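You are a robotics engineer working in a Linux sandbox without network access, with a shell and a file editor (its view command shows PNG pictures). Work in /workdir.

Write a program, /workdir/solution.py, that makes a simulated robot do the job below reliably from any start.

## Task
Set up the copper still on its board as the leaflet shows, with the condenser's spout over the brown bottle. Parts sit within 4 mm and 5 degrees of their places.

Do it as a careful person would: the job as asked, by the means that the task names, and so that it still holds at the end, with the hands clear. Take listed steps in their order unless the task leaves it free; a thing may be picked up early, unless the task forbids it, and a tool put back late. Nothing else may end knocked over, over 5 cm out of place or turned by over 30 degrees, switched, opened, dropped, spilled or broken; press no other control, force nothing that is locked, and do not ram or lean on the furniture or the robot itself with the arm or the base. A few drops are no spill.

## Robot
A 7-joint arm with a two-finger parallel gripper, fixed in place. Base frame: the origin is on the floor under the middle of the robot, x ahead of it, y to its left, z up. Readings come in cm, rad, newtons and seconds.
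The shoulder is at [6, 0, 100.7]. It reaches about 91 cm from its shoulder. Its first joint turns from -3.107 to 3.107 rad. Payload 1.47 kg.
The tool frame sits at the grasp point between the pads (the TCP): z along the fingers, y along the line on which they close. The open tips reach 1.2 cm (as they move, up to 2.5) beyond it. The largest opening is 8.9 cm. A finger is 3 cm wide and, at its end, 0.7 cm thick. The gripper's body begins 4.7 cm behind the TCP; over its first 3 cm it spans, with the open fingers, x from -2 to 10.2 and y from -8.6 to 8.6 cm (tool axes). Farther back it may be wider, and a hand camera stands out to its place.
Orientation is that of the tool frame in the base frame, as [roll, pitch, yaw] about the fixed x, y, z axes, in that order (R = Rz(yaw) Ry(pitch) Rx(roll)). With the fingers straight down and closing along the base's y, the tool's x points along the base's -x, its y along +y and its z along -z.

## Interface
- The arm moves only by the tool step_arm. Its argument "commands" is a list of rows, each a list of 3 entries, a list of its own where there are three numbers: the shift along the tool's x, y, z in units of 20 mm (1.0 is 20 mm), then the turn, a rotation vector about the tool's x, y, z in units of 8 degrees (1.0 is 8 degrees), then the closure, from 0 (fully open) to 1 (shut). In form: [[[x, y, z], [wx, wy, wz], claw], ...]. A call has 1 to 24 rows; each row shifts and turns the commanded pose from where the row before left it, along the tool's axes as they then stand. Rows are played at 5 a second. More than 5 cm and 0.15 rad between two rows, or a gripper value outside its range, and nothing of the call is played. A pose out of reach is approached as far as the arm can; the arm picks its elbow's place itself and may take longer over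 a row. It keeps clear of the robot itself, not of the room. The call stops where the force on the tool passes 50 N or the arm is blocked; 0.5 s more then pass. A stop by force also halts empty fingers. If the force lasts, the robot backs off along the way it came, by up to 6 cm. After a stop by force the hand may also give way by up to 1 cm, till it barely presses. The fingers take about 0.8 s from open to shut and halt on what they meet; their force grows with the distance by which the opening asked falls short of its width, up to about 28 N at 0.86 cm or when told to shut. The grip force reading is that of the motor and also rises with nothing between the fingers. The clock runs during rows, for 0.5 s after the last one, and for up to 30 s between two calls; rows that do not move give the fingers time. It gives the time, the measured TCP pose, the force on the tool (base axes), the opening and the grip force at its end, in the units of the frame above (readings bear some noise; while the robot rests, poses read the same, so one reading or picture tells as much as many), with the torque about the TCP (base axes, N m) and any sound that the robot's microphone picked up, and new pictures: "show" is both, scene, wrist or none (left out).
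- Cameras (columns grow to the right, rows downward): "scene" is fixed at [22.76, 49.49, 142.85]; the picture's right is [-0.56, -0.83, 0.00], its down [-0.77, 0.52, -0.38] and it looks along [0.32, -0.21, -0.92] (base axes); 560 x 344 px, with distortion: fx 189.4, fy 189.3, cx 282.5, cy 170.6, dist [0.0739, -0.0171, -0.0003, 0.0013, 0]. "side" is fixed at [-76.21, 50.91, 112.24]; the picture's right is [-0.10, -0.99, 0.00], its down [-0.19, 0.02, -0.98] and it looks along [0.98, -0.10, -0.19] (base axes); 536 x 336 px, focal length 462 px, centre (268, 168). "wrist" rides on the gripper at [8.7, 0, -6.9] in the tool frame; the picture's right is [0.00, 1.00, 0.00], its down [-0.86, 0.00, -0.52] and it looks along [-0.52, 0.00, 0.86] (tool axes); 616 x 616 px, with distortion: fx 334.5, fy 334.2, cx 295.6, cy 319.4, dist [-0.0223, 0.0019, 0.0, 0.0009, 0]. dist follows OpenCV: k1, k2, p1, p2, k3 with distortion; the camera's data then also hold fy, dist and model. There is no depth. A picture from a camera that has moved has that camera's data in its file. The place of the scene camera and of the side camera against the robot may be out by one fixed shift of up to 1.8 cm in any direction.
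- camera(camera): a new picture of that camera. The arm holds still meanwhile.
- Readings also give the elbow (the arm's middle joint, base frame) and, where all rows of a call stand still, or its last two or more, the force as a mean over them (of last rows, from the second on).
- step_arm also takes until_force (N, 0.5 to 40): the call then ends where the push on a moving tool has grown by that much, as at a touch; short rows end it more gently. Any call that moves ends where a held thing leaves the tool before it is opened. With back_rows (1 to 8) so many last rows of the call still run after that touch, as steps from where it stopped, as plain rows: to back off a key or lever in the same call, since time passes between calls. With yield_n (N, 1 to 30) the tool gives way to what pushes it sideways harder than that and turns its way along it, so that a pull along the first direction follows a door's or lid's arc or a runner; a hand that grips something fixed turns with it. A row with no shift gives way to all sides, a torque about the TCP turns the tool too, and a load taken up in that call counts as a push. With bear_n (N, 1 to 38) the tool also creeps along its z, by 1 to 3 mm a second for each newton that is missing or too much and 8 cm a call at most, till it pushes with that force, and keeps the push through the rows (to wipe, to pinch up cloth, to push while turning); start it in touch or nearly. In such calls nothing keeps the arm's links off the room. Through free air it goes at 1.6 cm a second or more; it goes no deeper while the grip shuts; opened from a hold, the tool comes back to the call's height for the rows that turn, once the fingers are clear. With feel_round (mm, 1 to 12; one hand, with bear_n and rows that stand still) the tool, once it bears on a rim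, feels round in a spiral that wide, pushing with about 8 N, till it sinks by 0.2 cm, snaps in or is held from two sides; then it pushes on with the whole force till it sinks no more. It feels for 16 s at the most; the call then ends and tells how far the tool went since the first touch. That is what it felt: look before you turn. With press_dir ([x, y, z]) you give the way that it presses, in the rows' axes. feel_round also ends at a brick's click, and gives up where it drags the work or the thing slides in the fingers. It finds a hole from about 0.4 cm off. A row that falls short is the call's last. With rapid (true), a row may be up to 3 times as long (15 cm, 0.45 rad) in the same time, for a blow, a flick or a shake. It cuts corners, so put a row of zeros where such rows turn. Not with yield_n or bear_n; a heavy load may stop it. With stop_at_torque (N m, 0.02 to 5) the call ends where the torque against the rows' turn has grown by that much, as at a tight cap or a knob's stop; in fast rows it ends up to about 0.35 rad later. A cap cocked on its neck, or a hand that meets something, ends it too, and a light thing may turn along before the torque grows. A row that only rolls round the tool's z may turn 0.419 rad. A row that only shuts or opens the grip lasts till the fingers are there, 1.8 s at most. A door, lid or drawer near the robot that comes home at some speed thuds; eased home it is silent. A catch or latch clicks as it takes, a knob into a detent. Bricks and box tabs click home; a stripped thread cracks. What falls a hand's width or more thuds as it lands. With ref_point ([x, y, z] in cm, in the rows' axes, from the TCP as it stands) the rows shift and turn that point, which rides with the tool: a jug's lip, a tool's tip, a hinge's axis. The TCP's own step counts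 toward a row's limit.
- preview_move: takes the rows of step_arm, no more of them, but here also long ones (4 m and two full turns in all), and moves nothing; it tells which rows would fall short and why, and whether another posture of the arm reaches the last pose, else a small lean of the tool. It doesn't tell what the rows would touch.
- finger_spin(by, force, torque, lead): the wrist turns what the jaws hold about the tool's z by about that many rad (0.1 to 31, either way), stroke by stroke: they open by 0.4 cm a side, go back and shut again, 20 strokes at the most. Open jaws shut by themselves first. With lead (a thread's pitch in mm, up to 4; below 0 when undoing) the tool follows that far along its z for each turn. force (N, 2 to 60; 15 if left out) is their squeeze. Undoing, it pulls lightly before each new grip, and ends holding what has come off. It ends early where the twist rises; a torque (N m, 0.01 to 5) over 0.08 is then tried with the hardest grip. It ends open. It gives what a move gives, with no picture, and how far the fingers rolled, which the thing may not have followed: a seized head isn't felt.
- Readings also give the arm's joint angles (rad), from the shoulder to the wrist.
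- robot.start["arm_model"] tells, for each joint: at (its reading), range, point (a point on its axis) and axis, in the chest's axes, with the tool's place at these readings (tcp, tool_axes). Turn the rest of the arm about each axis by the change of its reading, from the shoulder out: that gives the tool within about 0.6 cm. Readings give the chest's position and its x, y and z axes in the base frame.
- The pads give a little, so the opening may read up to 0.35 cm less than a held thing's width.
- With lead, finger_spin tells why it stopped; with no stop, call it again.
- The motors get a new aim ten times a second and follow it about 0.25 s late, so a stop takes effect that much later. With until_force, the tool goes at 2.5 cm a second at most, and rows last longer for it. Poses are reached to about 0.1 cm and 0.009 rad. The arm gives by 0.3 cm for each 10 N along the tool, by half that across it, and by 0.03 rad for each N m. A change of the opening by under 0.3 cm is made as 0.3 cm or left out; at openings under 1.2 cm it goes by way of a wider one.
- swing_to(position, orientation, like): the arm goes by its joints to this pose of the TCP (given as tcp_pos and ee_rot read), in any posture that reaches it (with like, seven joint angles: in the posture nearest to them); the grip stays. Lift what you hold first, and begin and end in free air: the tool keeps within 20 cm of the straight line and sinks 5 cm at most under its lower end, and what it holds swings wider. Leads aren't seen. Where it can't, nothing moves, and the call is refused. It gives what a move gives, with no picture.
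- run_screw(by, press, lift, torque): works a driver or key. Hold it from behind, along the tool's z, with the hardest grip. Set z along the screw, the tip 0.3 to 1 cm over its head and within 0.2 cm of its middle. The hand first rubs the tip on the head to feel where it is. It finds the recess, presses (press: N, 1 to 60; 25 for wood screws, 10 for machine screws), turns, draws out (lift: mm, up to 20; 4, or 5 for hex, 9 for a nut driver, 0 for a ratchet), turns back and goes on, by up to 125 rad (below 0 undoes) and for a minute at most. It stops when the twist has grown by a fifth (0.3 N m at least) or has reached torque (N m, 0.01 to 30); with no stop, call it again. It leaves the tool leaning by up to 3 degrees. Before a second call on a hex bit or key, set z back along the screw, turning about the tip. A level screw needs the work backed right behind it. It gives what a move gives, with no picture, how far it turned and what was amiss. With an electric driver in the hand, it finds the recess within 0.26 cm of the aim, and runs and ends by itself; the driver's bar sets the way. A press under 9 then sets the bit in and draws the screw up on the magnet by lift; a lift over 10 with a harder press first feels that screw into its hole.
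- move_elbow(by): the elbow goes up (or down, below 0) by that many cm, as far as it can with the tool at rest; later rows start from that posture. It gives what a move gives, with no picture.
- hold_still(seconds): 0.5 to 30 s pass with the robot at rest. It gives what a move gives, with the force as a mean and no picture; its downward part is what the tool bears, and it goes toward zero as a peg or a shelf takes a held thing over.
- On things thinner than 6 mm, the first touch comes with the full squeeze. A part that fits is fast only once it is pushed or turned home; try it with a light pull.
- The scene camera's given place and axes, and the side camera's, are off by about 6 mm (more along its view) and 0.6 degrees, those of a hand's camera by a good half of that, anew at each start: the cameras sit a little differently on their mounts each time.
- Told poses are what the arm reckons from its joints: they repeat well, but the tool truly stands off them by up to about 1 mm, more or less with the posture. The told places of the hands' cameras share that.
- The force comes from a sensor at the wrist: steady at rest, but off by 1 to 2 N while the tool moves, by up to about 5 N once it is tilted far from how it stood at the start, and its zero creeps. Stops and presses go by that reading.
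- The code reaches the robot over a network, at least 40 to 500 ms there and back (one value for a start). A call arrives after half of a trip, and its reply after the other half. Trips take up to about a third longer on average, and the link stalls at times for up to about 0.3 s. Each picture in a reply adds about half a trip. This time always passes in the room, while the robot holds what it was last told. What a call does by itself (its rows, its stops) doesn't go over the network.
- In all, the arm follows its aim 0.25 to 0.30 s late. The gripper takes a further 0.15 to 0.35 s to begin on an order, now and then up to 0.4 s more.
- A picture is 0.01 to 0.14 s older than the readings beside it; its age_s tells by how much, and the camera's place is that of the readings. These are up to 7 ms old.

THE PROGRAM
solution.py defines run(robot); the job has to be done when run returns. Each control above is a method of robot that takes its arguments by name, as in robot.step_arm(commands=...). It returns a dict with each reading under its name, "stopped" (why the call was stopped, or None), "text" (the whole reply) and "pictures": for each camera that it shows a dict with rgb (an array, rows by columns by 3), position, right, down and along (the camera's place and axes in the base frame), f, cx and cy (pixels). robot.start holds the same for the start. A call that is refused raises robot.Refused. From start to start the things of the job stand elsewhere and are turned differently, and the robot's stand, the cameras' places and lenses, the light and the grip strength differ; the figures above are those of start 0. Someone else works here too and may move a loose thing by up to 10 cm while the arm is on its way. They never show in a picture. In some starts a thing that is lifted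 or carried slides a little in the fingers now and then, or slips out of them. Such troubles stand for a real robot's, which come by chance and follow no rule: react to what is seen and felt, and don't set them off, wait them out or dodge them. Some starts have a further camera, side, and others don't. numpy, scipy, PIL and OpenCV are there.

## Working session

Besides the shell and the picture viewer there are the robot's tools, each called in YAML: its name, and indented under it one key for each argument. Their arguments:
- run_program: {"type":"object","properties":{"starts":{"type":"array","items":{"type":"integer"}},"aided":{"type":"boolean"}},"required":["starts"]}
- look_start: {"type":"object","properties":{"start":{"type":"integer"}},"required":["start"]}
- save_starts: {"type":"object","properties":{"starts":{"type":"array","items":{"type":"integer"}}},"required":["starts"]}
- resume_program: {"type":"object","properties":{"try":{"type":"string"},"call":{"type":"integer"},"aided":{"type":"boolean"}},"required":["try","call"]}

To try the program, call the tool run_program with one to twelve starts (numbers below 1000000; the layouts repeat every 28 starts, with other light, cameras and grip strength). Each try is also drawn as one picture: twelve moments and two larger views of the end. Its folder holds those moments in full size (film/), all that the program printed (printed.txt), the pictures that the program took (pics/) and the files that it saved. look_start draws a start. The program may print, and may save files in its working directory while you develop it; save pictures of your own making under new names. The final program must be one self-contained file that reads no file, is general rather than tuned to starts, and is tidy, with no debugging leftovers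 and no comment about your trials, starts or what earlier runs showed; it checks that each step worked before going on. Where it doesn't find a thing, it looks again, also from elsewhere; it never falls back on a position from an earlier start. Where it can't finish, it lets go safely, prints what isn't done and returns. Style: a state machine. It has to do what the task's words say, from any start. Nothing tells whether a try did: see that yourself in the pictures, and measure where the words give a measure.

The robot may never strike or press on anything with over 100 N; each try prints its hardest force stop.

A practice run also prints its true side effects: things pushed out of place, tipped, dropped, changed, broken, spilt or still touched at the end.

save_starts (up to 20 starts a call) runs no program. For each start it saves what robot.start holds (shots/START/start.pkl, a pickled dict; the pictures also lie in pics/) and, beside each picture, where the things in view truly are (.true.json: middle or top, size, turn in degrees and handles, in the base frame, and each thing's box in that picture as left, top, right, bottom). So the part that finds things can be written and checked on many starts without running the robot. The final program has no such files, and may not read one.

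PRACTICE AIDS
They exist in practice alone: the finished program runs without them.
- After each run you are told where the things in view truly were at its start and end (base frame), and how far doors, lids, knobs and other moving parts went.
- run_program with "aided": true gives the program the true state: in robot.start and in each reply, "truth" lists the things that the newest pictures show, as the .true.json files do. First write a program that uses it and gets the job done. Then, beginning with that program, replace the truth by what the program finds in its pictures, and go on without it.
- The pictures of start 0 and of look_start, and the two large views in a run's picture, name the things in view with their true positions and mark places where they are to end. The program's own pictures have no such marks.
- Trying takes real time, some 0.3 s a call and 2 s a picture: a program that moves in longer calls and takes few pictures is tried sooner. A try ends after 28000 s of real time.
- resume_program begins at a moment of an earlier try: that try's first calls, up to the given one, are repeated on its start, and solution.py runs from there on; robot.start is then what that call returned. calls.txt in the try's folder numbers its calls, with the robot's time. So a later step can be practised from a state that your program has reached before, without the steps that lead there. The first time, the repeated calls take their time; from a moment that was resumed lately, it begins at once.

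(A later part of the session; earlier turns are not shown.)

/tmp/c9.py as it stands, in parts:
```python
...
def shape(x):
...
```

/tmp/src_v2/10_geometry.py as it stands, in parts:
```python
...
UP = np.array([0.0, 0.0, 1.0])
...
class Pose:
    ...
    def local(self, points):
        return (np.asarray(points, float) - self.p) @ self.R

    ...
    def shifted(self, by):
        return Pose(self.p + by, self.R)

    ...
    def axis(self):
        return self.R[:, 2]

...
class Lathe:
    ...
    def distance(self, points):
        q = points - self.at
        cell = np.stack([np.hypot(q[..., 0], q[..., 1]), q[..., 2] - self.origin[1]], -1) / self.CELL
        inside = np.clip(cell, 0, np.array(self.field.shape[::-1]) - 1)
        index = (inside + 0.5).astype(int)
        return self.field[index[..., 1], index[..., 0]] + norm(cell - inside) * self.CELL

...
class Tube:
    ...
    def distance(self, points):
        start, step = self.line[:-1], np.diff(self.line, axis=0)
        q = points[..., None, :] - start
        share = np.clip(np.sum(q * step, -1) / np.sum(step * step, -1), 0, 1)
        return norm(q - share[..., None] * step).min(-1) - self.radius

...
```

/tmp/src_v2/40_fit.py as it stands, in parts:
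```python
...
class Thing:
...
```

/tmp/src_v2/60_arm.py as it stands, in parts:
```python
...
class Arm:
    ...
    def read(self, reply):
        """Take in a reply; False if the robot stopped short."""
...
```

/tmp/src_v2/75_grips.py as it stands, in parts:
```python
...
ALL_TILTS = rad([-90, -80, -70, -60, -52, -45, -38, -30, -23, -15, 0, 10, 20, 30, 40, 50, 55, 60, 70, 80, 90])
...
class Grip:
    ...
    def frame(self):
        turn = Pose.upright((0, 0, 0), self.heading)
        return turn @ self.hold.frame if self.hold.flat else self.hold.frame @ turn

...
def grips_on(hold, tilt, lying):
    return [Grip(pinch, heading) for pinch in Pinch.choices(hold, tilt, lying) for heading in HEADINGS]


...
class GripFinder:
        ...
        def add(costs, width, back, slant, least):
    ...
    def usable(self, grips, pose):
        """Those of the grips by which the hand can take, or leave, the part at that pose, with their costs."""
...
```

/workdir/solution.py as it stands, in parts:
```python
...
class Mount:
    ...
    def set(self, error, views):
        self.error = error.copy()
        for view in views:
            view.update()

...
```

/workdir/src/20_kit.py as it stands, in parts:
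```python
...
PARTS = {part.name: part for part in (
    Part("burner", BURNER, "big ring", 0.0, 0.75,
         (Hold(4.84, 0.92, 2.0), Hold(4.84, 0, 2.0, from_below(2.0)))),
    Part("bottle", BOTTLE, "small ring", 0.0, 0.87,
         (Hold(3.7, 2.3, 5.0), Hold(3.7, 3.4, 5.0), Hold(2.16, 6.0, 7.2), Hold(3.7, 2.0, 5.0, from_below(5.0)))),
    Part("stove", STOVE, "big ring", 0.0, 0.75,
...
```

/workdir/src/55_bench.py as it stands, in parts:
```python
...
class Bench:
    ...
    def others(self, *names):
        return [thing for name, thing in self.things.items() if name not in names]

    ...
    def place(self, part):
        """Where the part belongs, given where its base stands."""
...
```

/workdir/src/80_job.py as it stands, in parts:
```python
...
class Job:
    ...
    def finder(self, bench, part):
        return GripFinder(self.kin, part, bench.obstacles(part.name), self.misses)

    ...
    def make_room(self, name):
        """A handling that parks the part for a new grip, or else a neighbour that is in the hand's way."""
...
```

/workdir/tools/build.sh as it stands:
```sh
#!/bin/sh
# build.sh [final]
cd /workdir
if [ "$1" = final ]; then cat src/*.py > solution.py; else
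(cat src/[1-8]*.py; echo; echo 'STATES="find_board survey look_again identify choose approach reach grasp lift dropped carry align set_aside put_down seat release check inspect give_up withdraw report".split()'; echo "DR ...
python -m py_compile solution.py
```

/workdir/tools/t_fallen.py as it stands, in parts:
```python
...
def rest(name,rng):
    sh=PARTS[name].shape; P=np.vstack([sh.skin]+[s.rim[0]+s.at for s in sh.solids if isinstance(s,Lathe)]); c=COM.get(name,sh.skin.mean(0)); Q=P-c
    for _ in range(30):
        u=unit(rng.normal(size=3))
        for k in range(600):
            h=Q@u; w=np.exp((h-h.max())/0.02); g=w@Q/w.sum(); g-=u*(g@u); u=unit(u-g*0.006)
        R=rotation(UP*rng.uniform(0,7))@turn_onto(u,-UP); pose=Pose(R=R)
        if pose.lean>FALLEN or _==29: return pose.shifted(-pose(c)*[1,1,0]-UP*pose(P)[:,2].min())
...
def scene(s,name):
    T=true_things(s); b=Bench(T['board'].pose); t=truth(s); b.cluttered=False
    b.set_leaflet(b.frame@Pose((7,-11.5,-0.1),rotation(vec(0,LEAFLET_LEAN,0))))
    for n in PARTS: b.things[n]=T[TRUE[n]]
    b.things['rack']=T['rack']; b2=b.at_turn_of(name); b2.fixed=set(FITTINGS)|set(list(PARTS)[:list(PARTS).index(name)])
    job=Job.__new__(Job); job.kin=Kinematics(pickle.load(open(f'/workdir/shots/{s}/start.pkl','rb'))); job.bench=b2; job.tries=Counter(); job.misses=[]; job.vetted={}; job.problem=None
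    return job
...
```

```bash
cd /workdir; cat src/30_camera.py; sed -n 1,36p src/10_geometry.py
```

```text
# ---------------------------------------------------------------------------
# Pictures
# ---------------------------------------------------------------------------

BINS = 12

# How each material looks, in logarithms of the colours. Brightness: mean, spread. Red over green: mean,
# change with brightness, spread. Green over blue: mean, change with brightness, with redness, spread.
PALETTE = np.array([
    [-0.05, 0.27, 0.20, -0.20, 0.06, 0.47, -0.11, 1.2, 0.08],  # WOOD
    [-0.75, 0.32, 0.33, -0.18, 0.08, 0.49, 0.15, 1.3, 0.10],  # WALNUT
    [-0.57, 0.42, 0.73, -0.45, 0.14, 0.77, 0.34, 1.0, 0.17],  # COPPER
    [-0.43, 0.44, 0.33, -0.30, 0.09, 1.19, 0.46, 2.0, 0.27],  # BRASS
    [-1.75, 0.44, 0.14, -0.03, 0.08, 0.19, 0.05, 0.9, 0.08],  # IRON
    [-1.53, 0.46, 0.53, 0.05, 0.17, 0.43, 0.19, 0.5, 0.15],  # GLASS
    [-0.05, 0.40, 0.02, -0.03, 0.07, 0.09, 0.00, 1.2, 0.08],  # PALE
], np.float32)


def sample(image, uv):
    """Values of an image between its pixels; uv has rows and columns of (u, v)."""
    return cv2.remap(image, uv.astype(np.float32), None, cv2.INTER_LINEAR, borderMode=cv2.BORDER_REPLICATE)


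def finger_reach(width):
    """How far the finger tips stand beyond the TCP: they swing on links as they shut."""
    return float(np.sqrt(5.5 ** 2 - (width / 2 - 0.89) ** 2) - 3.0)


class Mount:
    """How far the wrist camera truly sits from where it is said to be."""

    SPREAD = vec(0.006, 0.006, 0.006, 0.3, 0.3, 0.3)

    def __init__(self):
        self.error = np.zeros(6)

    def set(self, error, views):
        self.error = error.copy()
        for view in views:
            view.update()

    def correct(self, told):
        return told @ Pose(self.error[3:], rotation(self.error[:3]))


class View:
    """One picture of the wrist camera."""

    def __init__(self, picture, tool, width, mount):
        self.rgb = np.ascontiguousarray(picture["rgb"])
        u, _, vt = np.linalg.svd(np.array([picture["right"], picture["down"], picture["along"]], float).T)
        self.told = Pose(picture["position"], u @ vt)
        self.K = np.array([[picture["f"], 0, picture["cx"]],
                           [0, picture.get("fy", picture["f"]), picture["cy"]], [0, 0, 1]], float)
        self.dist = np.array(picture.get("dist", np.zeros(5)), float)
        self.tool, self.width, self.mount = tool, width, mount
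        self.maps = {}
        self.update()
        self.free = self.beside_hand()

    def update(self):
        self.pose = self.mount.correct(self.told)

    def imagined(self, tool):
        """What would be in sight with the hand at another pose."""
        view = copy.copy(self)
        view.pose, view.tool = tool @ self.tool.inverse() @ self.pose, tool
        return view

    def project(self, points):
        c = self.pose.local(points)
        depth = np.maximum(c[..., 2], 0.5)
        x, y = np.clip(c[..., 0] / depth, -2, 2), np.clip(c[..., 1] / depth, -2, 2)
        k1, k2, p1, p2 = self.dist[:4]
        r2 = x * x + y * y
        gain = 1 + r2 * (k1 + k2 * r2)
        u = self.K[0, 0] * (x * gain + 2 * p1 * x * y + p2 * (r2 + 2 * x * x)) + self.K[0, 2]
        v = self.K[1, 1] * (y * gain + p1 * (r2 + 2 * y * y) + 2 * p2 * x * y) + self.K[1, 2]
        return np.stack([np.where(c[..., 2] > 0.5, u, -1e3), v], -1)

    def rays(self, uv):
        """Lines of sight through pixels, in the camera's axes."""
        flat = cv2.undistortPoints(np.asarray(uv, float).reshape(-1, 1, 2), self.K, self.dist).reshape(-1, 2)
        return np.c_[flat, np.ones(len(flat))]

    def beside_hand(self):
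        """The pixels that the hand leaves free."""
        free = np.zeros(self.rgb.shape[:2], np.uint8)
        free[3:-3, 3:-3] = 1
        half, tip = self.width / 2, finger_reach(self.width)
        covers = [[(x, y, z) for x in (-2, 2.1) for y in (-5, 5) for z in (-6.5, -4.4)]]
        for side in (-1, 1):
            covers.append([(x, side * (half + y), tip - z) for x in (-1.55, 1.55)
                           for y, z in ((-0.05, -0.1), (0.75, -0.1), (1.15, 1.8), (1.15, 4), (-0.05, 4))])
            covers.append([(x, side * (half + y), tip - z) for x in (-1.9, 1.9)
                           for y, z in ((0, 3.8), (1.4, 3.8), (4, 6.3), (-1.5, 7.3))])
        for cover in covers:
            cv2.fillConvexPoly(free, cv2.convexHull(self.project(self.tool(cover)).astype(np.int32)), 0)
        return cv2.erode(free, np.ones((5, 5), np.uint8)).astype(bool)

    def without(self, *things):
        """The view less the pixels that these things take up."""
        free = self.free.astype(np.uint8)
        for thing in things:
            for solid in thing.shape.solids:
                uv = self.project(thing.pose(solid.surface()[0])).astype(np.int32)
                uv = uv[uv[:, 0] > -1000]
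                for patch in uv[:, None] if isinstance(solid, Tube) or not len(uv) else [uv]:
                    cv2.fillConvexPoly(free, cv2.convexHull(patch), 0)
                    cv2.polylines(free, [cv2.convexHull(patch)], True, 0, 16 if len(patch) == 1 else 9)
        view = copy.copy(self)
        view.free, view.maps = free.astype(bool), {"colours": self.colours()}
        return view

    def pixel(self, uv):
        """Flat index of the nearest pixel."""
        rows, columns = self.free.shape
        return (np.clip(uv[..., 1] + 0.5, 0, rows - 1).astype(np.int32) * columns
                + np.clip(uv[..., 0] + 0.5, 0, columns - 1).astype(np.int32))

    def shows(self, uv):
        return self.free.ravel()[self.pixel(uv)]

    def colours(self):
        """For each pixel, how likely each material is."""
        if "colours" not in self.maps:
            r, g, b = np.log(cv2.GaussianBlur(self.rgb.astype(np.float32), (0, 0), 1.2) + 8).reshape(-1, 3).T
            likeness = []
            for light, light_spread, red, red_slope, red_spread, yellow, slope, red_share, spread in PALETTE:
                brighter, redder = (r + g) / 2 - 5 - light, r - g - red
                apart = ((brighter / light_spread) ** 2 + ((redder - red_slope * brighter) / red_spread) ** 2
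                         + ((g - b - yellow - slope * brighter - red_share * redder) / spread) ** 2)
                likeness.append((1 + apart / 4) ** -3.5 / (light_spread * red_spread * spread))
            self.maps["colours"] = (np.stack(likeness, 1) / (sum(likeness)[:, None] + 0.3)).astype(np.float16)
        return self.maps["colours"]

    def gradients(self):
        """Colour gradients along u and v, as shares of the brightness nearby."""
        if "gradients" not in self.maps:
            image = cv2.GaussianBlur(self.rgb.astype(np.float32), (0, 0), 0.8)
            light = cv2.GaussianBlur(image.mean(2), (0, 0), 5)[..., None] + 30
            self.maps["gradients"] = [cv2.Sobel(image, cv2.CV_32F, *order) / (8 * light)
                                      for order in ((1, 0), (0, 1))]
        return self.maps["gradients"]

    def edges(self):
        """For each of BINS directions, how much more of an edge each pixel is than its surroundings."""
        if "edges" not in self.maps:
            gu, gv = self.gradients()
            uu, vv, uv = (cv2.GaussianBlur((a * b).sum(2), (0, 0), 0.8) for a, b in ((gu, gu), (gv, gv), (gu, gv)))
            strength = np.hypot(uu - vv, 2 * uv)
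            direction = np.arctan2(2 * uv, uu - vv)
            strength = strength / (strength + 0.04 ** 2) * self.free
            layers = []
            for k in range(BINS):
                layer = strength * np.maximum(np.cos(direction - np.float32(2 * np.pi * k / BINS)), 0) ** 3
                layer = (layer - cv2.blur(layer, (21, 21))) * self.free
                layers.append(np.clip(127 * layer, -127, 127).astype(np.int8).ravel())
            self.maps["edges"] = np.array(layers)
        return self.maps["edges"]

    def nearest_edge(self, uv, normal, reach):
        """Offset along the normal to the likeliest edge within reach pixels, and how clear it is."""
        steps = np.arange(-reach - 1, reach + 1.01, 0.5)
        line = uv[:, None] + steps[:, None] * normal[:, None]
        gu, gv = (sample(g, line) for g in self.gradients())
        nu, nv = normal[:, :1, None], normal[:, 1:, None]
        across, along = np.sum((gu * nu + gv * nv) ** 2, 2), np.sum((gv * nu - gu * nv) ** 2, 2)
        profile = np.sqrt(across) * (across / (across + along + 1e-12)) ** 2
        left, centre, right = profile[:, :-2], profile[:, 1:-1], profile[:, 2:]
        clear = centre / (centre + 0.04) * ((centre >= left) & (centre > right))
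        best = np.arange(len(uv)), np.argmax(clear * np.exp(-(steps[1:-1] / reach) ** 2), 1)
        bend = np.minimum(left[best] - 2 * centre[best] + right[best], -1e-9)
        return steps[1:-1][best[1]] + np.clip(0.25 * (left[best] - right[best]) / bend, -0.5, 0.5), clear[best]
"""Sets up the copper still on its board.

The wrist camera finds the board and the parts by fitting their shapes to pictures from several sides. The parts
then go on in the leaflet's order: each is looked at closely, gripped, measured in the fingers, lowered till it
bears on its base, and looked at again. A part that was moved or has slipped out is searched for and taken anew.
The steps are the states of the class Job, at the end of this file.
"""

import copy
import itertools
from collections import Counter
from dataclasses import dataclass
from functools import cache, cached_property, reduce

import cv2
import numpy as np
from scipy.interpolate import CubicSpline
from scipy.ndimage import gaussian_filter
from scipy.optimize import least_squares
from scipy.sparse.csgraph import dijkstra
from scipy.spatial.transform import Rotation

# ---------------------------------------------------------------------------
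# Geometry (cm and rad throughout)
# ---------------------------------------------------------------------------

UP = np.array([0.0, 0.0, 1.0])
rad = np.radians


def vec(*values):
    return np.array(values, float)


def norm(v):
    return np.sqrt(np.einsum("...i,...i->...", v, v))
```

```bash
cd /workdir; cat > tools/t_near.py <<'E'
"""python tools/t_near.py PARTS N : fallen parts on or near the board: can they be taken, or only once the still is taken down?"""
exec(open('/workdir/tools/t_fallen.py').read().split("if __name__")[0])
def case(name,k):
    rng=np.random.default_rng(k*31+len(name)); s=k%28; job=scene(s,name); b=job.bench; part=PARTS[name]; z=b.place(part).p
    while True:
        pose0=rest(name,rng)
        for _ in range(30):
            p=z+rng.normal(size=3)*7; p[2]=b.table; on=b.things['plank'].distance(p+UP*.5,1.0)<0; p[2]+=1.6*on
            pose=pose0.shifted(p); skin=pose(part.shape.skin); L=b.frame.local(skin)
            behind=b.things['leaflet'].pose.local(p)[0]>0 and abs(b.things['leaflet'].pose.local(p)[1])<21
            if not behind and (L[:,:2].min(0)>[-23,-36]).all() and (L[:,:2].max(0)<[21,37]).all() and min(o.distance(skin,1).min() for o in b.others(name))>-0.05: break
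        else: continue
        break
    b.things[name]=Thing(part.shape,pose); b.shaken.add(name); return job
def one(a):
    name,k=a; job=case(name,k); b=job.bench; t=b.things[name]; r='none'
    if job.make_room(name): r='ok'
    else:
        room=copy.copy(b); room.things=dict(b.things)
        for i,o in enumerate([n for n in PARTS if n in b.fixed][::-1]):
            del room.things[o]
            F=job.finder(room,PARTS[name]); part=PARTS[name]
            if any(F.usable([g for tilt in ([0.0] if h.flat else ALL_TILTS) for g in grips_on(h,tilt,t.fallen and not h.flat)],t.pose) for h in part.holds): r='down%d'%(i+1); break
    return name,k,r,'%s %d %s at %s lean %.0f way %.0f'%(name,k,r,b.frame.local(t.centre).round(),np.degrees(t.pose.lean),np.degrees(np.arctan2(*(t.pose.axis@b.frame.R)[1::-1])))
if __name__=='__main__':
    names=sys.argv[1].split(','); N=int(sys.argv[2]); R=[]
    with Pool(2) as P:
        for r in P.imap(one,[(n,k) for n in names for k in range(N)],1):
            R.append(r)
            if r[2]!='ok' and len(sys.argv)>3: print(r[3],flush=True)
    for n in names: print(n,dict(Counter(r[2] for r in R if r[0]==n)))
E
time timeout 570 python tools/t_near.py burner,bottle,stove,pot,sieve,column,head,cup,coil,pipe,thermometer 10 v
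```

```text
burner 2 none at [-6. -2.  3.] lean 134 way -129
burner 7 none at [4. 1. 3.] lean 134 way -111
bottle 0 none at [ 3. -2.  3.] lean 91 way 162
bottle 9 none at [-11.  -4.   2.] lean 91 way 105
stove 5 none at [ 1. -3.  4.] lean 180 way -135
stove 6 none at [-1. -2.  4.] lean 180 way -95
stove 7 none at [ 3. 22.  3.] lean 180 way 34
pot 1 none at [-11.  12.   4.] lean 180 way 17
pot 5 down1 at [-2. 18.  4.] lean 116 way -82
pot 7 none at [-3. 20.  4.] lean 116 way -161
pot 8 none at [-11.  26.   4.] lean 180 way 98
sieve 0 down2 at [-4. -1.  3.] lean 117 way -50
sieve 2 down1 at [-2. -2.  3.] lean 117 way -109
sieve 4 none at [13. 12.  1.] lean 117 way -136
sieve 5 none at [ 3. -6.  3.] lean 117 way -133
sieve 6 down2 at [-8. 13.  1.] lean 117 way 82
sieve 7 none at [-2.  1.  3.] lean 117 way 33
sieve 9 none at [ 4. -4.  3.] lean 117 way -177
column 7 none at [4. 1. 4.] lean 89 way -109
head 1 none at [-5. -7.  4.] lean 120 way 165
head 4 none at [-10.   4.   3.] lean 120 way 39
head 5 none at [-9. -2.  3.] lean 120 way -48
head 8 none at [-2. -1.  4.] lean 120 way 30
cup 1 none at [ 5. -4.  5.] lean 180 way -99
cup 2 none at [-6. -1.  6.] lean 90 way -31
cup 3 down4 at [-6. -1.  4.] lean 90 way -96
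cup 5 down6 at [-2. -2.  4.] lean 90 way -121
coil 2 down1 at [-1.  0.  4.] lean 90 way 162
real	9m30.017s
user	0m0.672s
sys	0m0.119s
```

```bash
cd /workdir; pkill -f t_near.py; tools/build.sh final; cp solution.py tools/final_v3.py; wc -l solution.py; awk 'length>120' solution.py | wc -l; grep -n -i -E "truth|open\(|pickle|start [0-9]|trial|debug|TODO|print\(" solution.py; python -m pyflakes solution.py 2>&1 | head; python - <<'E'
import ast,re,collections
s=open('/workdir/solution.py').read(); t=ast.parse(s)
names=[n.name for n in ast.walk(t) if isinstance(n,(ast.FunctionDef,ast.ClassDef))]+[x.id for n in t.body if isinstance(n,ast.Assign) for y in n.targets for x in ast.walk(y) if isinstance(x,ast.Name)]
print('unused:',[n for n in set(names) if len(re.findall(r'\b%s\b'%n,s))<2 and not n.startswith('__')])
E
cat src/35_calibrate.py; diff tools/final_v2.py solution.py
```

```text
2302 solution.py
0
2295:            print(f"Not in place: {', '.join(self.bench.loose() if self.bench else PARTS)}. Reason: {self.problem}.")
2297:            print("The still is set up.")
python3.13: No module named pyflakes
unused: []


# ---------------------------------------------------------------------------
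# The camera's mount and the table's height, from spots that several pictures show
# ---------------------------------------------------------------------------

# A finger's edges as the camera sees them, from the middle of the pad's end.
FINGER_EDGES = [((1.1, 0, -0.12), (-1.1, 0, -0.12)), ((-1.4, 0, -0.4), (-1.4, 0, -2.2)),
                ((1.5, 0.3, -0.09), (1.5, 0.55, -0.09))]


def spots(view):
    if "spots" not in view.maps:
        finder = cv2.SIFT_create(1500, contrastThreshold=0.015, enable_precise_upscale=True)
        keys, marks = finder.detectAndCompute(cv2.cvtColor(view.rgb, cv2.COLOR_RGB2GRAY), view.free.astype(np.uint8))
        view.maps["spots"] = (view.rays([key.pt for key in keys]), marks) if len(keys) > 8 else None
    return view.maps["spots"]


def shared_spots(views):
    """For pairs of views, the lines of sight to the spots that both show."""
    pairs = []
    for a, b in itertools.combinations([view for view in views if spots(view)], 2):
        if norm(a.told.p - b.told.p) > 3:
            found = cv2.BFMatcher().knnMatch(spots(a)[1], spots(b)[1], k=2)
            index = np.array([(best.queryIdx, best.trainIdx) for best, second in found
                              if best.distance < 0.75 * second.distance])
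            if len(index) >= 8:
                pairs.append((a, b, spots(a)[0][index[:, 0]], spots(b)[0][index[:, 1]]))
    return pairs


def skew(a, b, from_a, from_b):
    """By how many pixels each two lines of sight miss one another."""
    base = b.pose.p - a.pose.p
    in_a, in_b = np.cross(base, from_b @ b.pose.R.T) @ a.pose.R, np.cross(base, from_a @ a.pose.R.T) @ b.pose.R
    return a.K[0, 0] * np.sum(from_a * in_a, 1) / np.hypot(norm(in_a[:, :2]), norm(in_b[:, :2]))


def meeting_points(a, b, from_a, from_b):
    u, v = unit(from_a @ a.pose.R.T), unit(from_b @ b.pose.R.T)
    across = np.cross(u, v)
    depth = np.sum(np.cross(b.pose.p - a.pose.p, v) * across, 1) / np.maximum(norm(across) ** 2, 1e-9)
    return (a.pose.p + depth[:, None] * u)[(depth > 0) & (norm(across) > 0.15)]


def finger_marks(views, reach):
    """Points on the open fingers' outline, where the views show them, and the outline's normals there."""
    blend = copy.copy(views[0])
    blend.rgb, blend.maps = np.mean([view.rgb for view in views], 0), {}
    corner = vec(0, blend.width / 2, finger_reach(blend.width))
    marks = []
    for side, edge in itertools.product((-1, 1), FINGER_EDGES):
        points = blend.tool((corner + np.linspace(*edge, 6)) * [1, side, 1])
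        uv = blend.project(points)
        normal = np.tile(unit(uv[-1] - uv[0])[::-1] * [1, -1], (len(uv), 1))
        marks.append((points, uv + blend.nearest_edge(uv, normal, reach)[0][:, None] * normal, normal))
    return [np.vstack(column) for column in zip(*marks)]


def calibrate(mount, views):
    """Correct the mount till the views, all taken with the hand open, agree. Returns the spots' places."""
    def misfit(error, chosen, points, uv, normal):
        mount.set(error, views)
        fingers = np.sum((views[0].project(points) - uv) * normal, 1)
        return np.concatenate([skew(*pair) for pair in chosen] + [fingers] * 4 + [error / Mount.SPREAD] * 4)

    pairs, chosen = shared_spots(views), []
    for gate, scale, reach in ((12, 3, 24), (4, 1.2, 10), (2, 0.6, 4), (1.5, 0.5, 3)):
        kept = [np.abs(skew(*pair)) < gate for pair in pairs]
        chosen = [(a, b, p[keep], q[keep]) for (a, b, p, q), keep in zip(pairs, kept) if keep.sum() >= 8]
        mount.set(least_squares(misfit, mount.error, args=(chosen, *finger_marks(views, reach)),
                                loss="cauchy", f_scale=scale, x_scale=Mount.SPREAD).x, views)
    return np.vstack([np.zeros((0, 3))] + [meeting_points(*pair) for pair in chosen])


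def table_height(points):
    """The height at which the spots crowd most, between knee and chest."""
    heights = points[(points[:, 2] > 45) & (points[:, 2] < 100), 2]
    if len(heights) < 10:
        return None
    crowd = np.exp(-((heights[:, None] - heights[::1 + len(heights) // 800]) / 0.5) ** 2).sum(0)
    height = heights[::1 + len(heights) // 800][crowd.argmax()]
    return float(np.median(heights[np.abs(heights - height) < 0.6]))
430c430,434
<     lies: float = rad(90)  # how far it leans when it rests on its side
---
> 
> 
> def lying_lean(shape):
>     """How far a part leans when it rests on its side."""
>     return rad({POT: 116, SIEVE: 117, HEAD: 120}.get(shape, 90))
445c449
<          (Hold(5.64, 5.95, 7.8),), rad(116)),
---
>          (Hold(5.64, 5.95, 7.8),)),
447c451
<          (Hold(1.36, 1.95, 3.58), Hold(1.36, 2.45, 3.58), Hold(4.68, -0.8, 0.28, from_below(0.28))), rad(117)),
---
>          (Hold(1.36, 1.95, 3.58), Hold(1.36, 2.45, 3.58), Hold(4.68, -0.8, 0.28, from_below(0.28)))),
452c456
<          (Hold(1.92, 5.4, 7.22), Hold(6.84, 1.6, 3.1), Hold(6.84, 3.7, 5.2, from_below(7.22))), rad(120)),
---
>          (Hold(1.92, 5.4, 7.22), Hold(6.84, 1.6, 3.1), Hold(6.84, 3.7, 5.2, from_below(7.22)))),
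1030a1035,1041
> def at_rest(fit, lean, views, others):
>     """The fit tipped to that lean, and fitted anew."""
>     axis = unit(fit.pose.axis * [1, 1, 0]) * np.sin(lean) + UP * np.cos(lean)
>     tipped = Thing(fit.shape, fit.pose.turned(turn_onto(fit.pose.axis, axis), fit.centre))
>     return snap(tipped, views, PERCHED, others, (0.6, 0.6, 0.3))
> 
> 
1032c1043
<     """The best fit that comes of rough guesses at one place; an upright one in case of doubt."""
---
>     """The best fit that comes of rough guesses at one place; in case of doubt, one that stands or lies squarely."""
1040,1044c1051,1059
<     if fit.fallen:
<         return fit.lifted_onto(table)
<     righted = Thing(fit.shape, fit.pose.turned(turn_onto(fit.pose.axis, UP), fit.centre))
<     righted = snap(righted, views, PERCHED, others, (0.6, 0.6, 0.3))
<     return fit if worth(fit) > 1.1 * worth(righted) else righted
---
>     if not fit.fallen:
>         standing = at_rest(fit, 0.0, views, others)
>         return fit if worth(fit) > 1.1 * worth(standing) else standing
>     for lean in (lying_lean(fit.shape), np.pi):
>         if abs(lean - fit.pose.lean) < FALLEN:
>             lying = at_rest(fit, lean, views, others)
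>             if clarity(fit, views, others) < 1.1 * clarity(lying, views, others):
>                 return lying.lifted_onto(table)
>     return fit.lifted_onto(table)
1171c1186
<         lying = grounded(part.shape, rotation(vec(np.copysign(part.lies, pose.R[2, 1]), 0, 0)))
---
>         lying = grounded(part.shape, rotation(vec(np.copysign(lying_lean(part.shape), pose.R[2, 1]), 0, 0)))
1561a1577,1578
>         if gaps[1] < 0:
>             return None
2023c2040
<         if not rescue and not self.again(part.name, 12):
---
>         if not rescue and not self.again(part.name, 16):
```

run_program:
  starts: [1108,1109,1110,1111,1112,1113,1114,1115,1116,1117,1118,1119]
  aided: false

```text
start 1108: the program ran to its end; ended at 562 s after 309 calls; force stops 0; side effects: none; picture: runs/038_start1108/film.png
truly, at the start (base frame, cm): spirit burner middle [20.9, 43.8, 75.1], turned -55.0 degrees; stove ring middle [23.6, 61.2, 75.8], turned -134.0 degrees; copper pot middle [31.6, 51.2, 76.9], turned 124.0 degrees; herb sieve middle [38.7, 38.1, 74.8], turned 158.0 degrees; herb column middle [45.1, 63.4, 75.6], turned 124.0 degrees; onion head middle [34.7, 68.0, 76.6], turned 72.0 degrees; receiver bottle middle [71.6, 19.6, 76.6], turned 164.0 degrees; condenser cup middle [60.9, 16.6, 76.3], turned 35.0 degrees; cooling coil middle [50.0, 24.2, 77.5], turned 29.0 degrees; swan neck pipe middle [37.4, 30.2, 79.7], turned -45.0 degrees; dial thermometer middle [46.5, 32.8, 74.8], turned 98.0 degrees; mug middle [73.5, -21.2, 95.7], turned -45.0 degrees
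truly, at the end (base frame, cm): spirit burner middle [43.4, 46.2, 76.7], turned -54.0 degrees; stove ring middle [43.4, 46.3, 77.4], turned -134.0 degrees; copper pot middle [43.4, 46.2, 83.3], turned 124.0 degrees; herb sieve middle [43.5, 46.2, 86.8], turned 168.0 degrees; herb column middle [43.4, 46.2, 88.8], turned 124.0 degrees; onion head middle [43.4, 46.3, 94.0], turned 22.0 degrees; receiver bottle middle [56.3, 33.2, 78.2], turned 24.0 degrees; condenser cup middle [53.0, 36.6, 86.0], turned -45.0 degrees; cooling coil middle [51.6, 38.1, 87.6], turned 29.0 degrees; swan neck pipe middle [47.5, 42.1, 96.4], turned -46.0 degrees; dial thermometer middle [44.5, 45.2, 102.1], turned 144.0 degrees
truly, parts that move: kettle lid turns from 0 (shut) to 82 (open) degrees: -0 at the start, -0 to -0 on the way, -0 at the end; kettle switch turns from 0 (shut) to 14 (open) degrees: 0 at the start, 0 to 0 on the way, 0 at the end
The still is set up.

start 1109: the program ran to its end; ended at 559 s after 310 calls; force stops 0; side effects: none; picture: runs/038_start1109/film.png
truly, at the start (base frame, cm): spirit burner middle [28.2, 48.2, 75.1], turned 48.0 degrees; stove ring middle [18.3, 67.7, 75.8], turned 39.0 degrees; copper pot middle [11.6, 57.7, 76.9], turned -51.0 degrees; herb sieve middle [21.6, 52.4, 74.8], turned 101.0 degrees; herb column middle [33.5, 65.8, 75.6], turned -42.0 degrees; onion head middle [26.6, 78.3, 76.6], turned -162.0 degrees; receiver bottle middle [49.8, 33.3, 76.6], turned 57.0 degrees; condenser cup middle [53.4, 20.1, 76.3], turned 138.0 degrees; cooling coil middle [60.3, 28.2, 77.5], turned -68.0 degrees; swan neck pipe middle [30.3, 37.3, 79.7], turned -45.0 degrees; dial thermometer middle [43.4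, 36.8, 74.8], turned 153.0 degrees; still leaflet middle [60.6, 49.2, 87.5], turned -45.0 degrees
truly, at the end (base frame, cm): spirit burner middle [36.4, 53.3, 76.7], turned 89.0 degrees; stove ring middle [36.3, 53.3, 77.4], turned 39.0 degrees; copper pot middle [36.3, 53.2, 83.3], turned -51.0 degrees; herb sieve middle [36.3, 53.3, 86.8], turned 31.0 degrees; herb column middle [36.2, 53.2, 88.8], turned -43.0 degrees; onion head middle [36.2, 53.2, 94.0], turned 158.0 degrees; receiver bottle middle [49.2, 40.4, 78.2], turned 87.0 degrees; condenser cup middle [45.9, 43.7, 86.0], turned -45.0 degrees; cooling coil middle [44.4, 45.2, 87.6], turned -58.0 degrees; swan neck pipe middle [40.3, 49.2, 96.4], turned -44.0 degrees; dial thermometer middle [37.3, 52.2, 102.1], turned 158.0 degrees
truly, parts that move: kettle lid turns from 0 (shut) to 82 (open) degrees: -0 at the start, -0 to -0 on the way, -0 at the end; kettle switch turns from 0 (shut) to 14 (open) degrees: 0 at the start, 0 to 0 on the way, 0 at the end
The still is set up.

start 1110: the program ran to its end; ended at 537 s after 304 calls; force stops 0; side effects: none; picture: runs/038_start1110/film.png
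truly, at the start (base frame, cm): spirit burner middle [47.1, 22.8, 75.1], turned -67.0 degrees; stove ring middle [63.0, 32.8, 75.8], turned -95.0 degrees; copper pot middle [48.3, 36.3, 76.9], turned 38.0 degrees; herb sieve middle [54.8, 8.7, 74.8], turned 116.0 degrees; herb column middle [76.2, 29.5, 75.6], turned -110.0 degrees; onion head middle [73.2, 38.6, 76.6], turned -94.0 degrees; receiver bottle middle [59.9, -21.9, 76.6], turned 39.0 degrees; condenser cup middle [50.4, -13.5, 76.3], turned -122.0 degrees; cooling coil middle [60.8, -13.0, 77.5], turned 40.0 degrees; swan neck pipe middle [47.8, 9.9, 79.7], turned -90.0 degrees; dial thermometer middle [54.4, -3.4, 74.8], turned 21.0 degrees
truly, at the end (base frame, cm): spirit burner middle [63.3, 17.0, 76.7], turned -67.0 degrees; stove ring middle [63.4, 17.0, 77.4], turned -95.0 degrees; copper pot middle [63.4, 17.1, 83.3], turned 38.0 degrees; herb sieve middle [63.4, 17.1, 86.8], turned 126.0 degrees; herb column middle [63.3, 17.1, 88.8], turned -119.0 degrees; onion head middle [63.2, 17.1, 94.0], turned -114.0 degrees; receiver bottle middle [63.3, -1.2, 78.2], turned 59.0 degrees; condenser cup middle [63.4, 3.5, 86.0], turned -89.0 degrees; cooling coil middle [63.4, 5.6, 87.6], turned 40.0 degrees; swan neck pipe middle [63.3, 11.4, 96.4], turned -89.0 degrees; dial thermometer middle [63.2, 15.6, 102.1], turned 21.0 degrees
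truly, parts that move: kettle lid turns from 0 (shut) to 82 (open) degrees: -0 at the start, -0 to -0 on the way, -0 at the end; kettle switch turns from 0 (shut) to 14 (open) degrees: 0 at the start, 0 to 0 on the way, 0 at the end; top sink unit drawer slides from 0 (shut) to 475 (open) mm: 0 at the start, 0 to 0 on the way, 0 at the end
The still is set up.

start 1111: the program ran to its end; ended at 570 s after 306 calls; force stops 0; side effects: none; picture: runs/038_start1111/film.png
truly, at the start (base frame, cm): spirit burner middle [27.7, 38.3, 75.1], turned -147.0 degrees; stove ring middle [32.1, 57.4, 75.8], turned -48.0 degrees; copper pot middle [21.8, 47.9, 76.9], turned 51.0 degrees; herb sieve middle [32.3, 32.7, 74.8], turned -139.0 degrees; herb column middle [34.5, 45.8, 75.6], turned 134.0 degrees; onion head middle [43.1, 64.3, 76.6], turned -67.0 degrees; receiver bottle middle [69.1, 22.3, 76.6], turned 46.0 degrees; condenser cup middle [63.1, 10.0, 76.3], turned -90.0 degrees; cooling coil middle [55.4, 21.8, 77.5], turned 55.0 degrees; swan neck pipe middle [40.9, 26.7, 79.7], turned -45.0 degrees; dial thermometer middle [45.3, 32.0, 74.8], turned -101.0 degrees
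truly, at the end (base frame, cm): spirit burner middle [46.9, 42.6, 76.7], turned -147.0 degrees; stove ring middle [46.8, 42.7, 77.4], turned -49.0 degrees; copper pot middle [46.9, 42.6, 83.3], turned 51.0 degrees; herb sieve middle [46.8, 42.6, 86.8], turned -89.0 degrees; herb column middle [46.9, 42.6, 88.8], turned 134.0 degrees; onion head middle [46.9, 42.7, 94.0], turned -97.0 degrees; receiver bottle middle [59.8, 29.7, 78.2], turned 26.0 degrees; condenser cup middle [56.5, 33.1, 86.0], turned -44.0 degrees; cooling coil middle [55.0, 34.6, 87.6], turned 55.0 degrees; swan neck pipe middle [50.9, 38.6, 96.4], turned -45.0 degrees; dial thermometer middle [47.9, 41.7, 102.1], turned -107.0 degrees
truly, parts that move: kettle lid turns from 0 (shut) to 82 (open) degrees: -0 at the start, -0 to -0 on the way, -0 at the end; kettle switch turns from 0 (shut) to 14 (open) degrees: 0 at the start, 0 to 0 on the way, 0 at the end
The still is set up.

start 1112: the program ran to its end; ended at 658 s after 340 calls; force stops 0; side effects: none; picture: runs/038_start1112/film.png
truly, at the start (base frame, cm): spirit burner middle [10.8, 40.1, 75.1], turned -41.0 degrees; stove ring middle [10.8, 61.6, 75.8], turned 33.0 degrees; copper pot middle [5.7, 49.7, 76.9], turned -39.0 degrees; herb sieve middle [16.7, 44.7, 74.8], turned -134.0 degrees; herb column middle [29.3, 60.6, 75.6], turned 163.0 degrees; onion head middle [20.1, 73.1, 76.6], turned 14.0 degrees; receiver bottle middle [36.2, 26.7, 76.6], turned 69.0 degrees; condenser cup middle [45.8, 13.1, 76.3], turned 96.0 degrees; cooling coil middle [50.1, 28.4, 77.5], turned -30.0 degrees; swan neck pipe middle [23.2, 30.2, 79.7], turned -45.0 degrees; dial thermometer middle [30.2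, 36.3, 74.9], turned -86.0 degrees
truly, at the end (base frame, cm): spirit burner middle [29.3, 46.1, 76.7], turned -41.0 degrees; stove ring middle [29.2, 46.2, 77.4], turned 33.0 degrees; copper pot middle [29.2, 46.3, 83.3], turned -39.0 degrees; herb column middle [29.2, 46.2, 88.8], turned 173.0 degrees; onion head middle [29.2, 46.3, 94.0], turned -6.0 degrees; receiver bottle middle [42.1, 33.2, 78.2], turned -11.0 degrees; condenser cup middle [38.9, 36.5, 86.0], turned -45.0 degrees; cooling coil middle [37.4, 38.1, 87.6], turned -30.0 degrees; swan neck pipe middle [33.3, 42.2, 96.4], turned -45.0 degrees; dial thermometer middle [30.3, 45.2, 102.1], turned -62.0 degrees; still leaflet middle [53.4, 42.2, 87.5], turned -47.0 degrees
truly, parts that move: kettle lid turns from 0 (shut) to 82 (open) degrees: -0 at the start, -0 to -0 on the way, -0 at the end; kettle switch turns from 0 (shut) to 14 (open) degrees: 0 at the start, 0 to 0 on the way, 0 at the end
The still is set up.

start 1113: the program ran to its end; ended at 679 s after 304 calls; force stops 0; side effects: none; picture: runs/038_start1113/film.png
truly, at the start (base frame, cm): spirit burner middle [17.5, 46.0, 75.1], turned -103.0 degrees; stove ring middle [21.1, 67.0, 75.8], turned -45.0 degrees; copper pot middle [12.8, 57.8, 76.9], turned -52.0 degrees; herb sieve middle [26.4, 50.8, 74.8], turned 28.0 degrees; herb column middle [37.1, 68.9, 75.6], turned 100.0 degrees; onion head middle [28.3, 75.2, 76.6], turned -117.0 degrees; receiver bottle middle [63.4, 21.3, 76.6], turned 117.0 degrees; condenser cup middle [50.4, 17.3, 76.3], turned -55.0 degrees; cooling coil middle [53.0, 28.3, 77.5], turned -21.0 degrees; swan neck pipe middle [30.3, 37.3, 79.7], turned -45.0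 degrees; dial thermometer middle [43.2, 25.0, 74.8], turned 105.0 degrees; still leaflet middle [60.5, 48.3, 87.5], turned -47.0 degrees
truly, at the end (base frame, cm): spirit burner middle [36.3, 53.3, 76.7], turned -103.0 degrees; stove ring middle [36.3, 53.2, 77.4], turned -45.0 degrees; copper pot middle [36.3, 53.3, 83.3], turned -52.0 degrees; herb sieve middle [36.4, 53.2, 86.8], turned 78.0 degrees; herb column middle [36.3, 53.2, 88.8], turned 100.0 degrees; onion head middle [36.2, 53.3, 94.0], turned -137.0 degrees; receiver bottle middle [49.2, 40.3, 78.2], turned -23.0 degrees; condenser cup middle [45.9, 43.8, 86.0], turned -43.0 degrees; cooling coil middle [44.3, 45.2, 87.6], turned -21.0 degrees; swan neck pipe middle [40.3, 49.2, 96.4], turned -45.0 degrees; dial thermometer middle [37.1, 52.2, 102.1], turned 100.0 degrees
truly, parts that move: kettle lid turns from 0 (shut) to 82 (open) degrees: -0 at the start, -0 to -0 on the way, -0 at the end; kettle switch turns from 0 (shut) to 14 (open) degrees: 0 at the start, 0 to 0 on the way, 0 at the end; top sink unit drawer slides from 0 (shut) to 475 (open) mm: 0 at the start, 0 to 0 on the way, 0 at the end
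The still is set up.

start 1114: the program ran to its end; ended at 1143 s after 589 calls; force stops 0; side effects: none; picture: runs/038_start1114/film.png
truly, at the start (base frame, cm): spirit burner middle [49.6, -3.9, 75.1], turned 54.0 degrees; stove ring middle [57.8, 22.3, 75.8], turned -102.0 degrees; copper pot middle [45.2, 25.8, 76.9], turned 169.0 degrees; herb sieve middle [45.0, 8.3, 74.8], turned -30.0 degrees; herb column middle [48.9, -12.4, 75.6], turned -95.0 degrees; onion head middle [71.5, 15.2, 76.6], turned -85.0 degrees; receiver bottle middle [59.8, -33.6, 76.6], turned 69.0 degrees; condenser cup middle [46.3, -34.9, 76.3], turned -165.0 degrees; cooling coil middle [52.4, -25.9, 77.5], turned 17.0 degrees; swan neck pipe middle [42.8, -5.1, 79.7], turned -90.0 degrees; dial thermometer middle [41.3, -24.9, 74.8], turned -156.0 degrees
truly, at the end (base frame, cm): spirit burner middle [58.3, 2.1, 76.7], turned 84.0 degrees; stove ring middle [58.3, 2.1, 77.4], turned -137.0 degrees; copper pot middle [45.2, 25.8, 76.9], turned 169.0 degrees; herb sieve middle [45.0, 8.3, 74.8], turned -30.0 degrees; herb column middle [48.9, -12.4, 75.6], turned -95.0 degrees; onion head middle [71.5, 15.2, 76.6], turned -85.0 degrees; receiver bottle middle [58.3, -16.3, 78.2], turned -53.0 degrees; condenser cup middle [46.3, -34.9, 76.3], turned -165.0 degrees; cooling coil middle [52.4, -25.9, 77.5], turned 17.0 degrees; swan neck pipe middle [42.8, -5.1, 79.7], turned -90.0 degrees; dial thermometer middle [41.3, -24.9, 74.8], turned -156.0 degrees
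truly, parts that move: kettle lid turns from 0 (shut) to 82 (open) degrees: -0 at the start, -0 to -0 on the way, -0 at the end; kettle switch turns from 0 (shut) to 14 (open) degrees: 0 at the start, 0 to 0 on the way, 0 at the end
Not in place: stove, pot, sieve, column, head, cup, coil, pipe, thermometer. Reason: the stove doesn't get to its place.

start 1115: the program ran to its end; ended at 625 s after 327 calls; force stops 0; side effects: none; picture: runs/038_start1115/film.png
truly, at the start (base frame, cm): spirit burner middle [25.0, 43.5, 75.1], turned 147.0 degrees; stove ring middle [15.2, 67.5, 75.8], turned -53.0 degrees; copper pot middle [5.0, 59.0, 76.9], turned -40.0 degrees; herb sieve middle [17.1, 47.1, 74.8], turned 24.0 degrees; herb column middle [34.2, 70.9, 75.6], turned -39.0 degrees; onion head middle [21.7, 76.9, 76.6], turned -54.0 degrees; receiver bottle middle [51.5, 21.3, 76.6], turned 81.0 degrees; condenser cup middle [38.1, 25.4, 76.3], turned 43.0 degrees; cooling coil middle [52.7, 31.6, 77.5], turned 147.0 degrees; swan neck pipe middle [23.2, 37.3, 79.7], turned -45.0 degrees; dial thermometer middle [34.8, 35.6, 74.8], turned 108.0 degrees
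truly, at the end (base frame, cm): spirit burner middle [29.2, 53.3, 76.7], turned 176.0 degrees; stove ring middle [29.2, 53.3, 77.4], turned -53.0 degrees; copper pot middle [29.2, 53.4, 83.3], turned -40.0 degrees; herb sieve middle [29.2, 53.5, 86.8], turned 24.0 degrees; herb column middle [29.2, 53.3, 88.8], turned -99.0 degrees; onion head middle [29.2, 53.3, 94.0], turned -57.0 degrees; receiver bottle middle [42.0, 40.4, 78.2], turned 101.0 degrees; condenser cup middle [38.9, 43.7, 86.0], turned -44.0 degrees; cooling coil middle [37.4, 45.2, 87.6], turned 147.0 degrees; swan neck pipe middle [33.3, 49.3, 96.4], turned -45.0 degrees; dial thermometer middle [30.3, 52.3, 102.1], turned 113.0 degrees
truly, parts that move: kettle lid turns from 0 (shut) to 82 (open) degrees: -0 at the start, -0 to -0 on the way, -0 at the end; kettle switch turns from 0 (shut) to 14 (open) degrees: 0 at the start, 0 to 0 on the way, 0 at the end
The still is set up.

start 1116: the program ran to its end; ended at 565 s after 303 calls; force stops 0; side effects: none; picture: runs/038_start1116/film.png
truly, at the start (base frame, cm): spirit burner middle [22.2, 39.6, 75.1], turned 137.0 degrees; stove ring middle [10.6, 66.0, 75.8], turned -48.0 degrees; copper pot middle [5.2, 53.5, 76.9], turned 58.0 degrees; herb sieve middle [28.0, 33.6, 74.8], turned -151.0 degrees; herb column middle [17.7, 49.3, 75.6], turned -164.0 degrees; onion head middle [26.5, 61.0, 76.6], turned -33.0 degrees; receiver bottle middle [36.5, 27.0, 76.6], turned -86.0 degrees; condenser cup middle [32.0, 18.4, 76.3], turned 152.0 degrees; cooling coil middle [51.8, 16.0, 77.5], turned 137.0 degrees; swan neck pipe middle [23.2, 30.2, 79.7], turned -45.0 degrees; dial thermometer middle [42.5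, 29.2, 74.8], turned -139.0 degrees; kettle base middle [73.7, -1.6, 92.1], turned -45.0 degrees; kettle middle [75.9, -3.8, 102.4], turned -45.0 degrees; mug middle [59.4, -21.2, 95.7], turned -45.0 degrees; kettle switch middle [70.8, -12.3, 94.8], turned to 0.0 degrees (shut 0.0, open 14.0); still leaflet middle [51.8, 43.6, 87.5], turned -44.0 degrees
truly, at the end (base frame, cm): spirit burner middle [29.3, 46.2, 76.7], turned 177.0 degrees; stove ring middle [29.3, 46.3, 77.4], turned -48.0 degrees; copper pot middle [29.3, 46.2, 83.3], turned 59.0 degrees; herb sieve middle [29.2, 46.3, 86.8], turned -151.0 degrees; herb column middle [29.3, 46.2, 88.8], turned 177.0 degrees; onion head middle [29.3, 46.2, 94.0], turned -53.0 degrees; receiver bottle middle [42.2, 33.3, 78.2], turned -36.0 degrees; condenser cup middle [38.9, 36.6, 86.0], turned -45.0 degrees; cooling coil middle [37.3, 38.1, 87.6], turned 147.0 degrees; swan neck pipe middle [33.3, 42.1, 96.4], turned -46.0 degrees; dial thermometer middle [30.4, 45.2, 102.1], turned -145.0 degrees; still leaflet middle [51.8, 43.6, 87.5], turned -44.0 degrees
truly, parts that move: kettle switch turns from 0 (shut) to 14 (open) degrees: 0 at the start, 0 to 0 on the way, 0 at the end; kettle lid turns from 0 (shut) to 82 (open) degrees: -0 at the start, -0 to -0 on the way, -0 at the end
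The still is set up.

start 1117: the program ran to its end; ended at 566 s after 316 calls; force stops 0; side effects: none; picture: runs/038_start1117/film.png
truly, at the start (base frame, cm): spirit burner middle [41.2, 42.2, 75.1], turned -163.0 degrees; stove ring middle [30.1, 62.6, 75.8], turned -136.0 degrees; copper pot middle [19.8, 55.5, 76.9], turned 129.0 degrees; herb sieve middle [31.6, 45.1, 74.8], turned -79.0 degrees; herb column middle [48.6, 66.1, 75.6], turned 79.0 degrees; onion head middle [41.6, 73.6, 76.6], turned -40.0 degrees; receiver bottle middle [49.9, 33.7, 76.6], turned -66.0 degrees; condenser cup middle [64.4, 17.3, 76.3], turned 26.0 degrees; cooling coil middle [66.5, 33.3, 77.5], turned 35.0 degrees; swan neck pipe middle [40.9, 33.8, 79.7], turned -45.0 degrees; dial thermometer middle [59.2, 29.8, 74.8], turned 67.0 degrees
truly, at the end (base frame, cm): spirit burner middle [46.9, 49.7, 76.7], turned -113.0 degrees; stove ring middle [46.9, 49.8, 77.4], turned -136.0 degrees; copper pot middle [46.9, 49.7, 83.3], turned 133.0 degrees; herb sieve middle [46.9, 49.8, 86.8], turned -129.0 degrees; herb column middle [46.8, 49.7, 88.8], turned 79.0 degrees; onion head middle [46.9, 49.7, 94.0], turned -50.0 degrees; receiver bottle middle [59.9, 36.9, 78.2], turned 4.0 degrees; condenser cup middle [56.5, 40.2, 86.0], turned -44.0 degrees; cooling coil middle [55.0, 41.6, 87.6], turned 35.0 degrees; swan neck pipe middle [51.0, 45.7, 96.4], turned -45.0 degrees; dial thermometer middle [47.9, 48.8, 102.1], turned 74.0 degrees
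truly, parts that move: kettle lid turns from 0 (shut) to 82 (open) degrees: -0 at the start, -0 to -0 on the way, -0 at the end; kettle switch turns from 0 (shut) to 14 (open) degrees: 0 at the start, 0 to 0 on the way, 0 at the end
The still is set up.

start 1118: the program ran to its end; ended at 593 s after 330 calls; force stops 0; side effects: none; picture: runs/038_start1118/film.png
truly, at the start (base frame, cm): spirit burner middle [16.6, 39.2, 75.1], turned 103.0 degrees; stove ring middle [38.1, 64.9, 75.8], turned 56.0 degrees; copper pot middle [15.9, 54.9, 76.9], turned -62.0 degrees; herb sieve middle [24.1, 43.2, 74.8], turned 9.0 degrees; herb column middle [31.0, 56.4, 75.6], turned 12.0 degrees; onion head middle [23.2, 65.3, 76.6], turned 47.0 degrees; receiver bottle middle [31.6, 35.7, 76.6], turned 138.0 degrees; condenser cup middle [49.9, 17.6, 76.3], turned -139.0 degrees; cooling coil middle [63.8, 22.1, 77.5], turned 38.0 degrees; swan neck pipe middle [30.3, 30.2, 79.7], turned -45.0 degrees; dial thermometer middle [37.8, 16.9, 74.8], turned -118.0 degrees; still leaflet middle [60.6, 42.2, 87.5], turned -45.0 degrees
truly, at the end (base frame, cm): spirit burner middle [36.2, 46.2, 76.7], turned 103.0 degrees; stove ring middle [36.3, 46.2, 77.4], turned -54.0 degrees; copper pot middle [36.3, 46.2, 83.3], turned -61.0 degrees; herb sieve middle [36.3, 46.2, 86.8], turned 9.0 degrees; herb column middle [36.2, 46.2, 88.8], turned -9.0 degrees; onion head middle [36.2, 46.2, 94.0], turned 48.0 degrees; receiver bottle middle [49.2, 33.2, 78.2], turned 48.0 degrees; condenser cup middle [45.9, 36.6, 86.0], turned -45.0 degrees; cooling coil middle [44.4, 38.2, 87.6], turned 57.0 degrees; swan neck pipe middle [40.3, 42.2, 96.4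], turned -44.0 degrees; dial thermometer middle [37.2, 45.2, 102.1], turned -123.0 degrees
truly, parts that move: kettle lid turns from 0 (shut) to 82 (open) degrees: -0 at the start, -0 to -0 on the way, -0 at the end; kettle switch turns from 0 (shut) to 14 (open) degrees: 0 at the start, 0 to 0 on the way, 0 at the end
The still is set up.

start 1119: the program ran to its end; ended at 586 s after 320 calls; force stops 0; side effects: none; picture: runs/038_start1119/film.png
truly, at the start (base frame, cm): spirit burner middle [65.0, 30.3, 75.1], turned -91.0 degrees; stove ring middle [54.5, 33.5, 75.8], turned -104.0 degrees; copper pot middle [39.9, 24.1, 76.9], turned -104.0 degrees; herb sieve middle [43.3, 6.9, 74.8], turned -115.0 degrees; herb column middle [71.1, 21.0, 75.6], turned 100.0 degrees; onion head middle [61.6, 20.9, 76.6], turned -166.0 degrees; receiver bottle middle [50.8, -26.0, 76.6], turned -91.0 degrees; condenser cup middle [38.7, -21.1, 76.3], turned 64.0 degrees; cooling coil middle [48.5, -18.3, 77.5], turned 156.0 degrees; swan neck pipe middle [37.8, 4.9, 79.7], turned -90.0 degrees; dial thermometer middle [45.4, -6.6, 74.8], turned -3.0 degrees
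truly, at the end (base frame, cm): spirit burner middle [53.4, 12.0, 76.7], turned -92.0 degrees; stove ring middle [53.4, 12.1, 77.4], turned -105.0 degrees; copper pot middle [53.4, 12.0, 83.3], turned -104.0 degrees; herb sieve middle [53.5, 12.1, 86.8], turned -104.0 degrees; herb column middle [53.4, 12.1, 88.8], turned -30.0 degrees; onion head middle [53.4, 12.1, 94.0], turned 174.0 degrees; receiver bottle middle [53.3, -6.2, 78.2], turned -71.0 degrees; condenser cup middle [53.3, -1.5, 86.0], turned -91.0 degrees; cooling coil middle [53.4, 0.6, 87.6], turned 156.0 degrees; swan neck pipe middle [53.4, 6.3, 96.4], turned -90.0 degrees; dial thermometer middle [53.4, 10.7, 102.1], turned -3.0 degrees; still leaflet middle [67.7, -8.0, 87.5], turned -90.0 degrees
truly, parts that move: kettle lid turns from 0 (shut) to 82 (open) degrees: -0 at the start, -0 to -0 on the way, -0 at the end; kettle switch turns from 0 (shut) to 14 (open) degrees: 0 at the start, 0 to 0 on the way, 0 at the end; top sink unit drawer slides from 0 (shut) to 475 (open) mm: 0 at the start, 0 to 0 on the way, 0 at the end
The still is set up.
```

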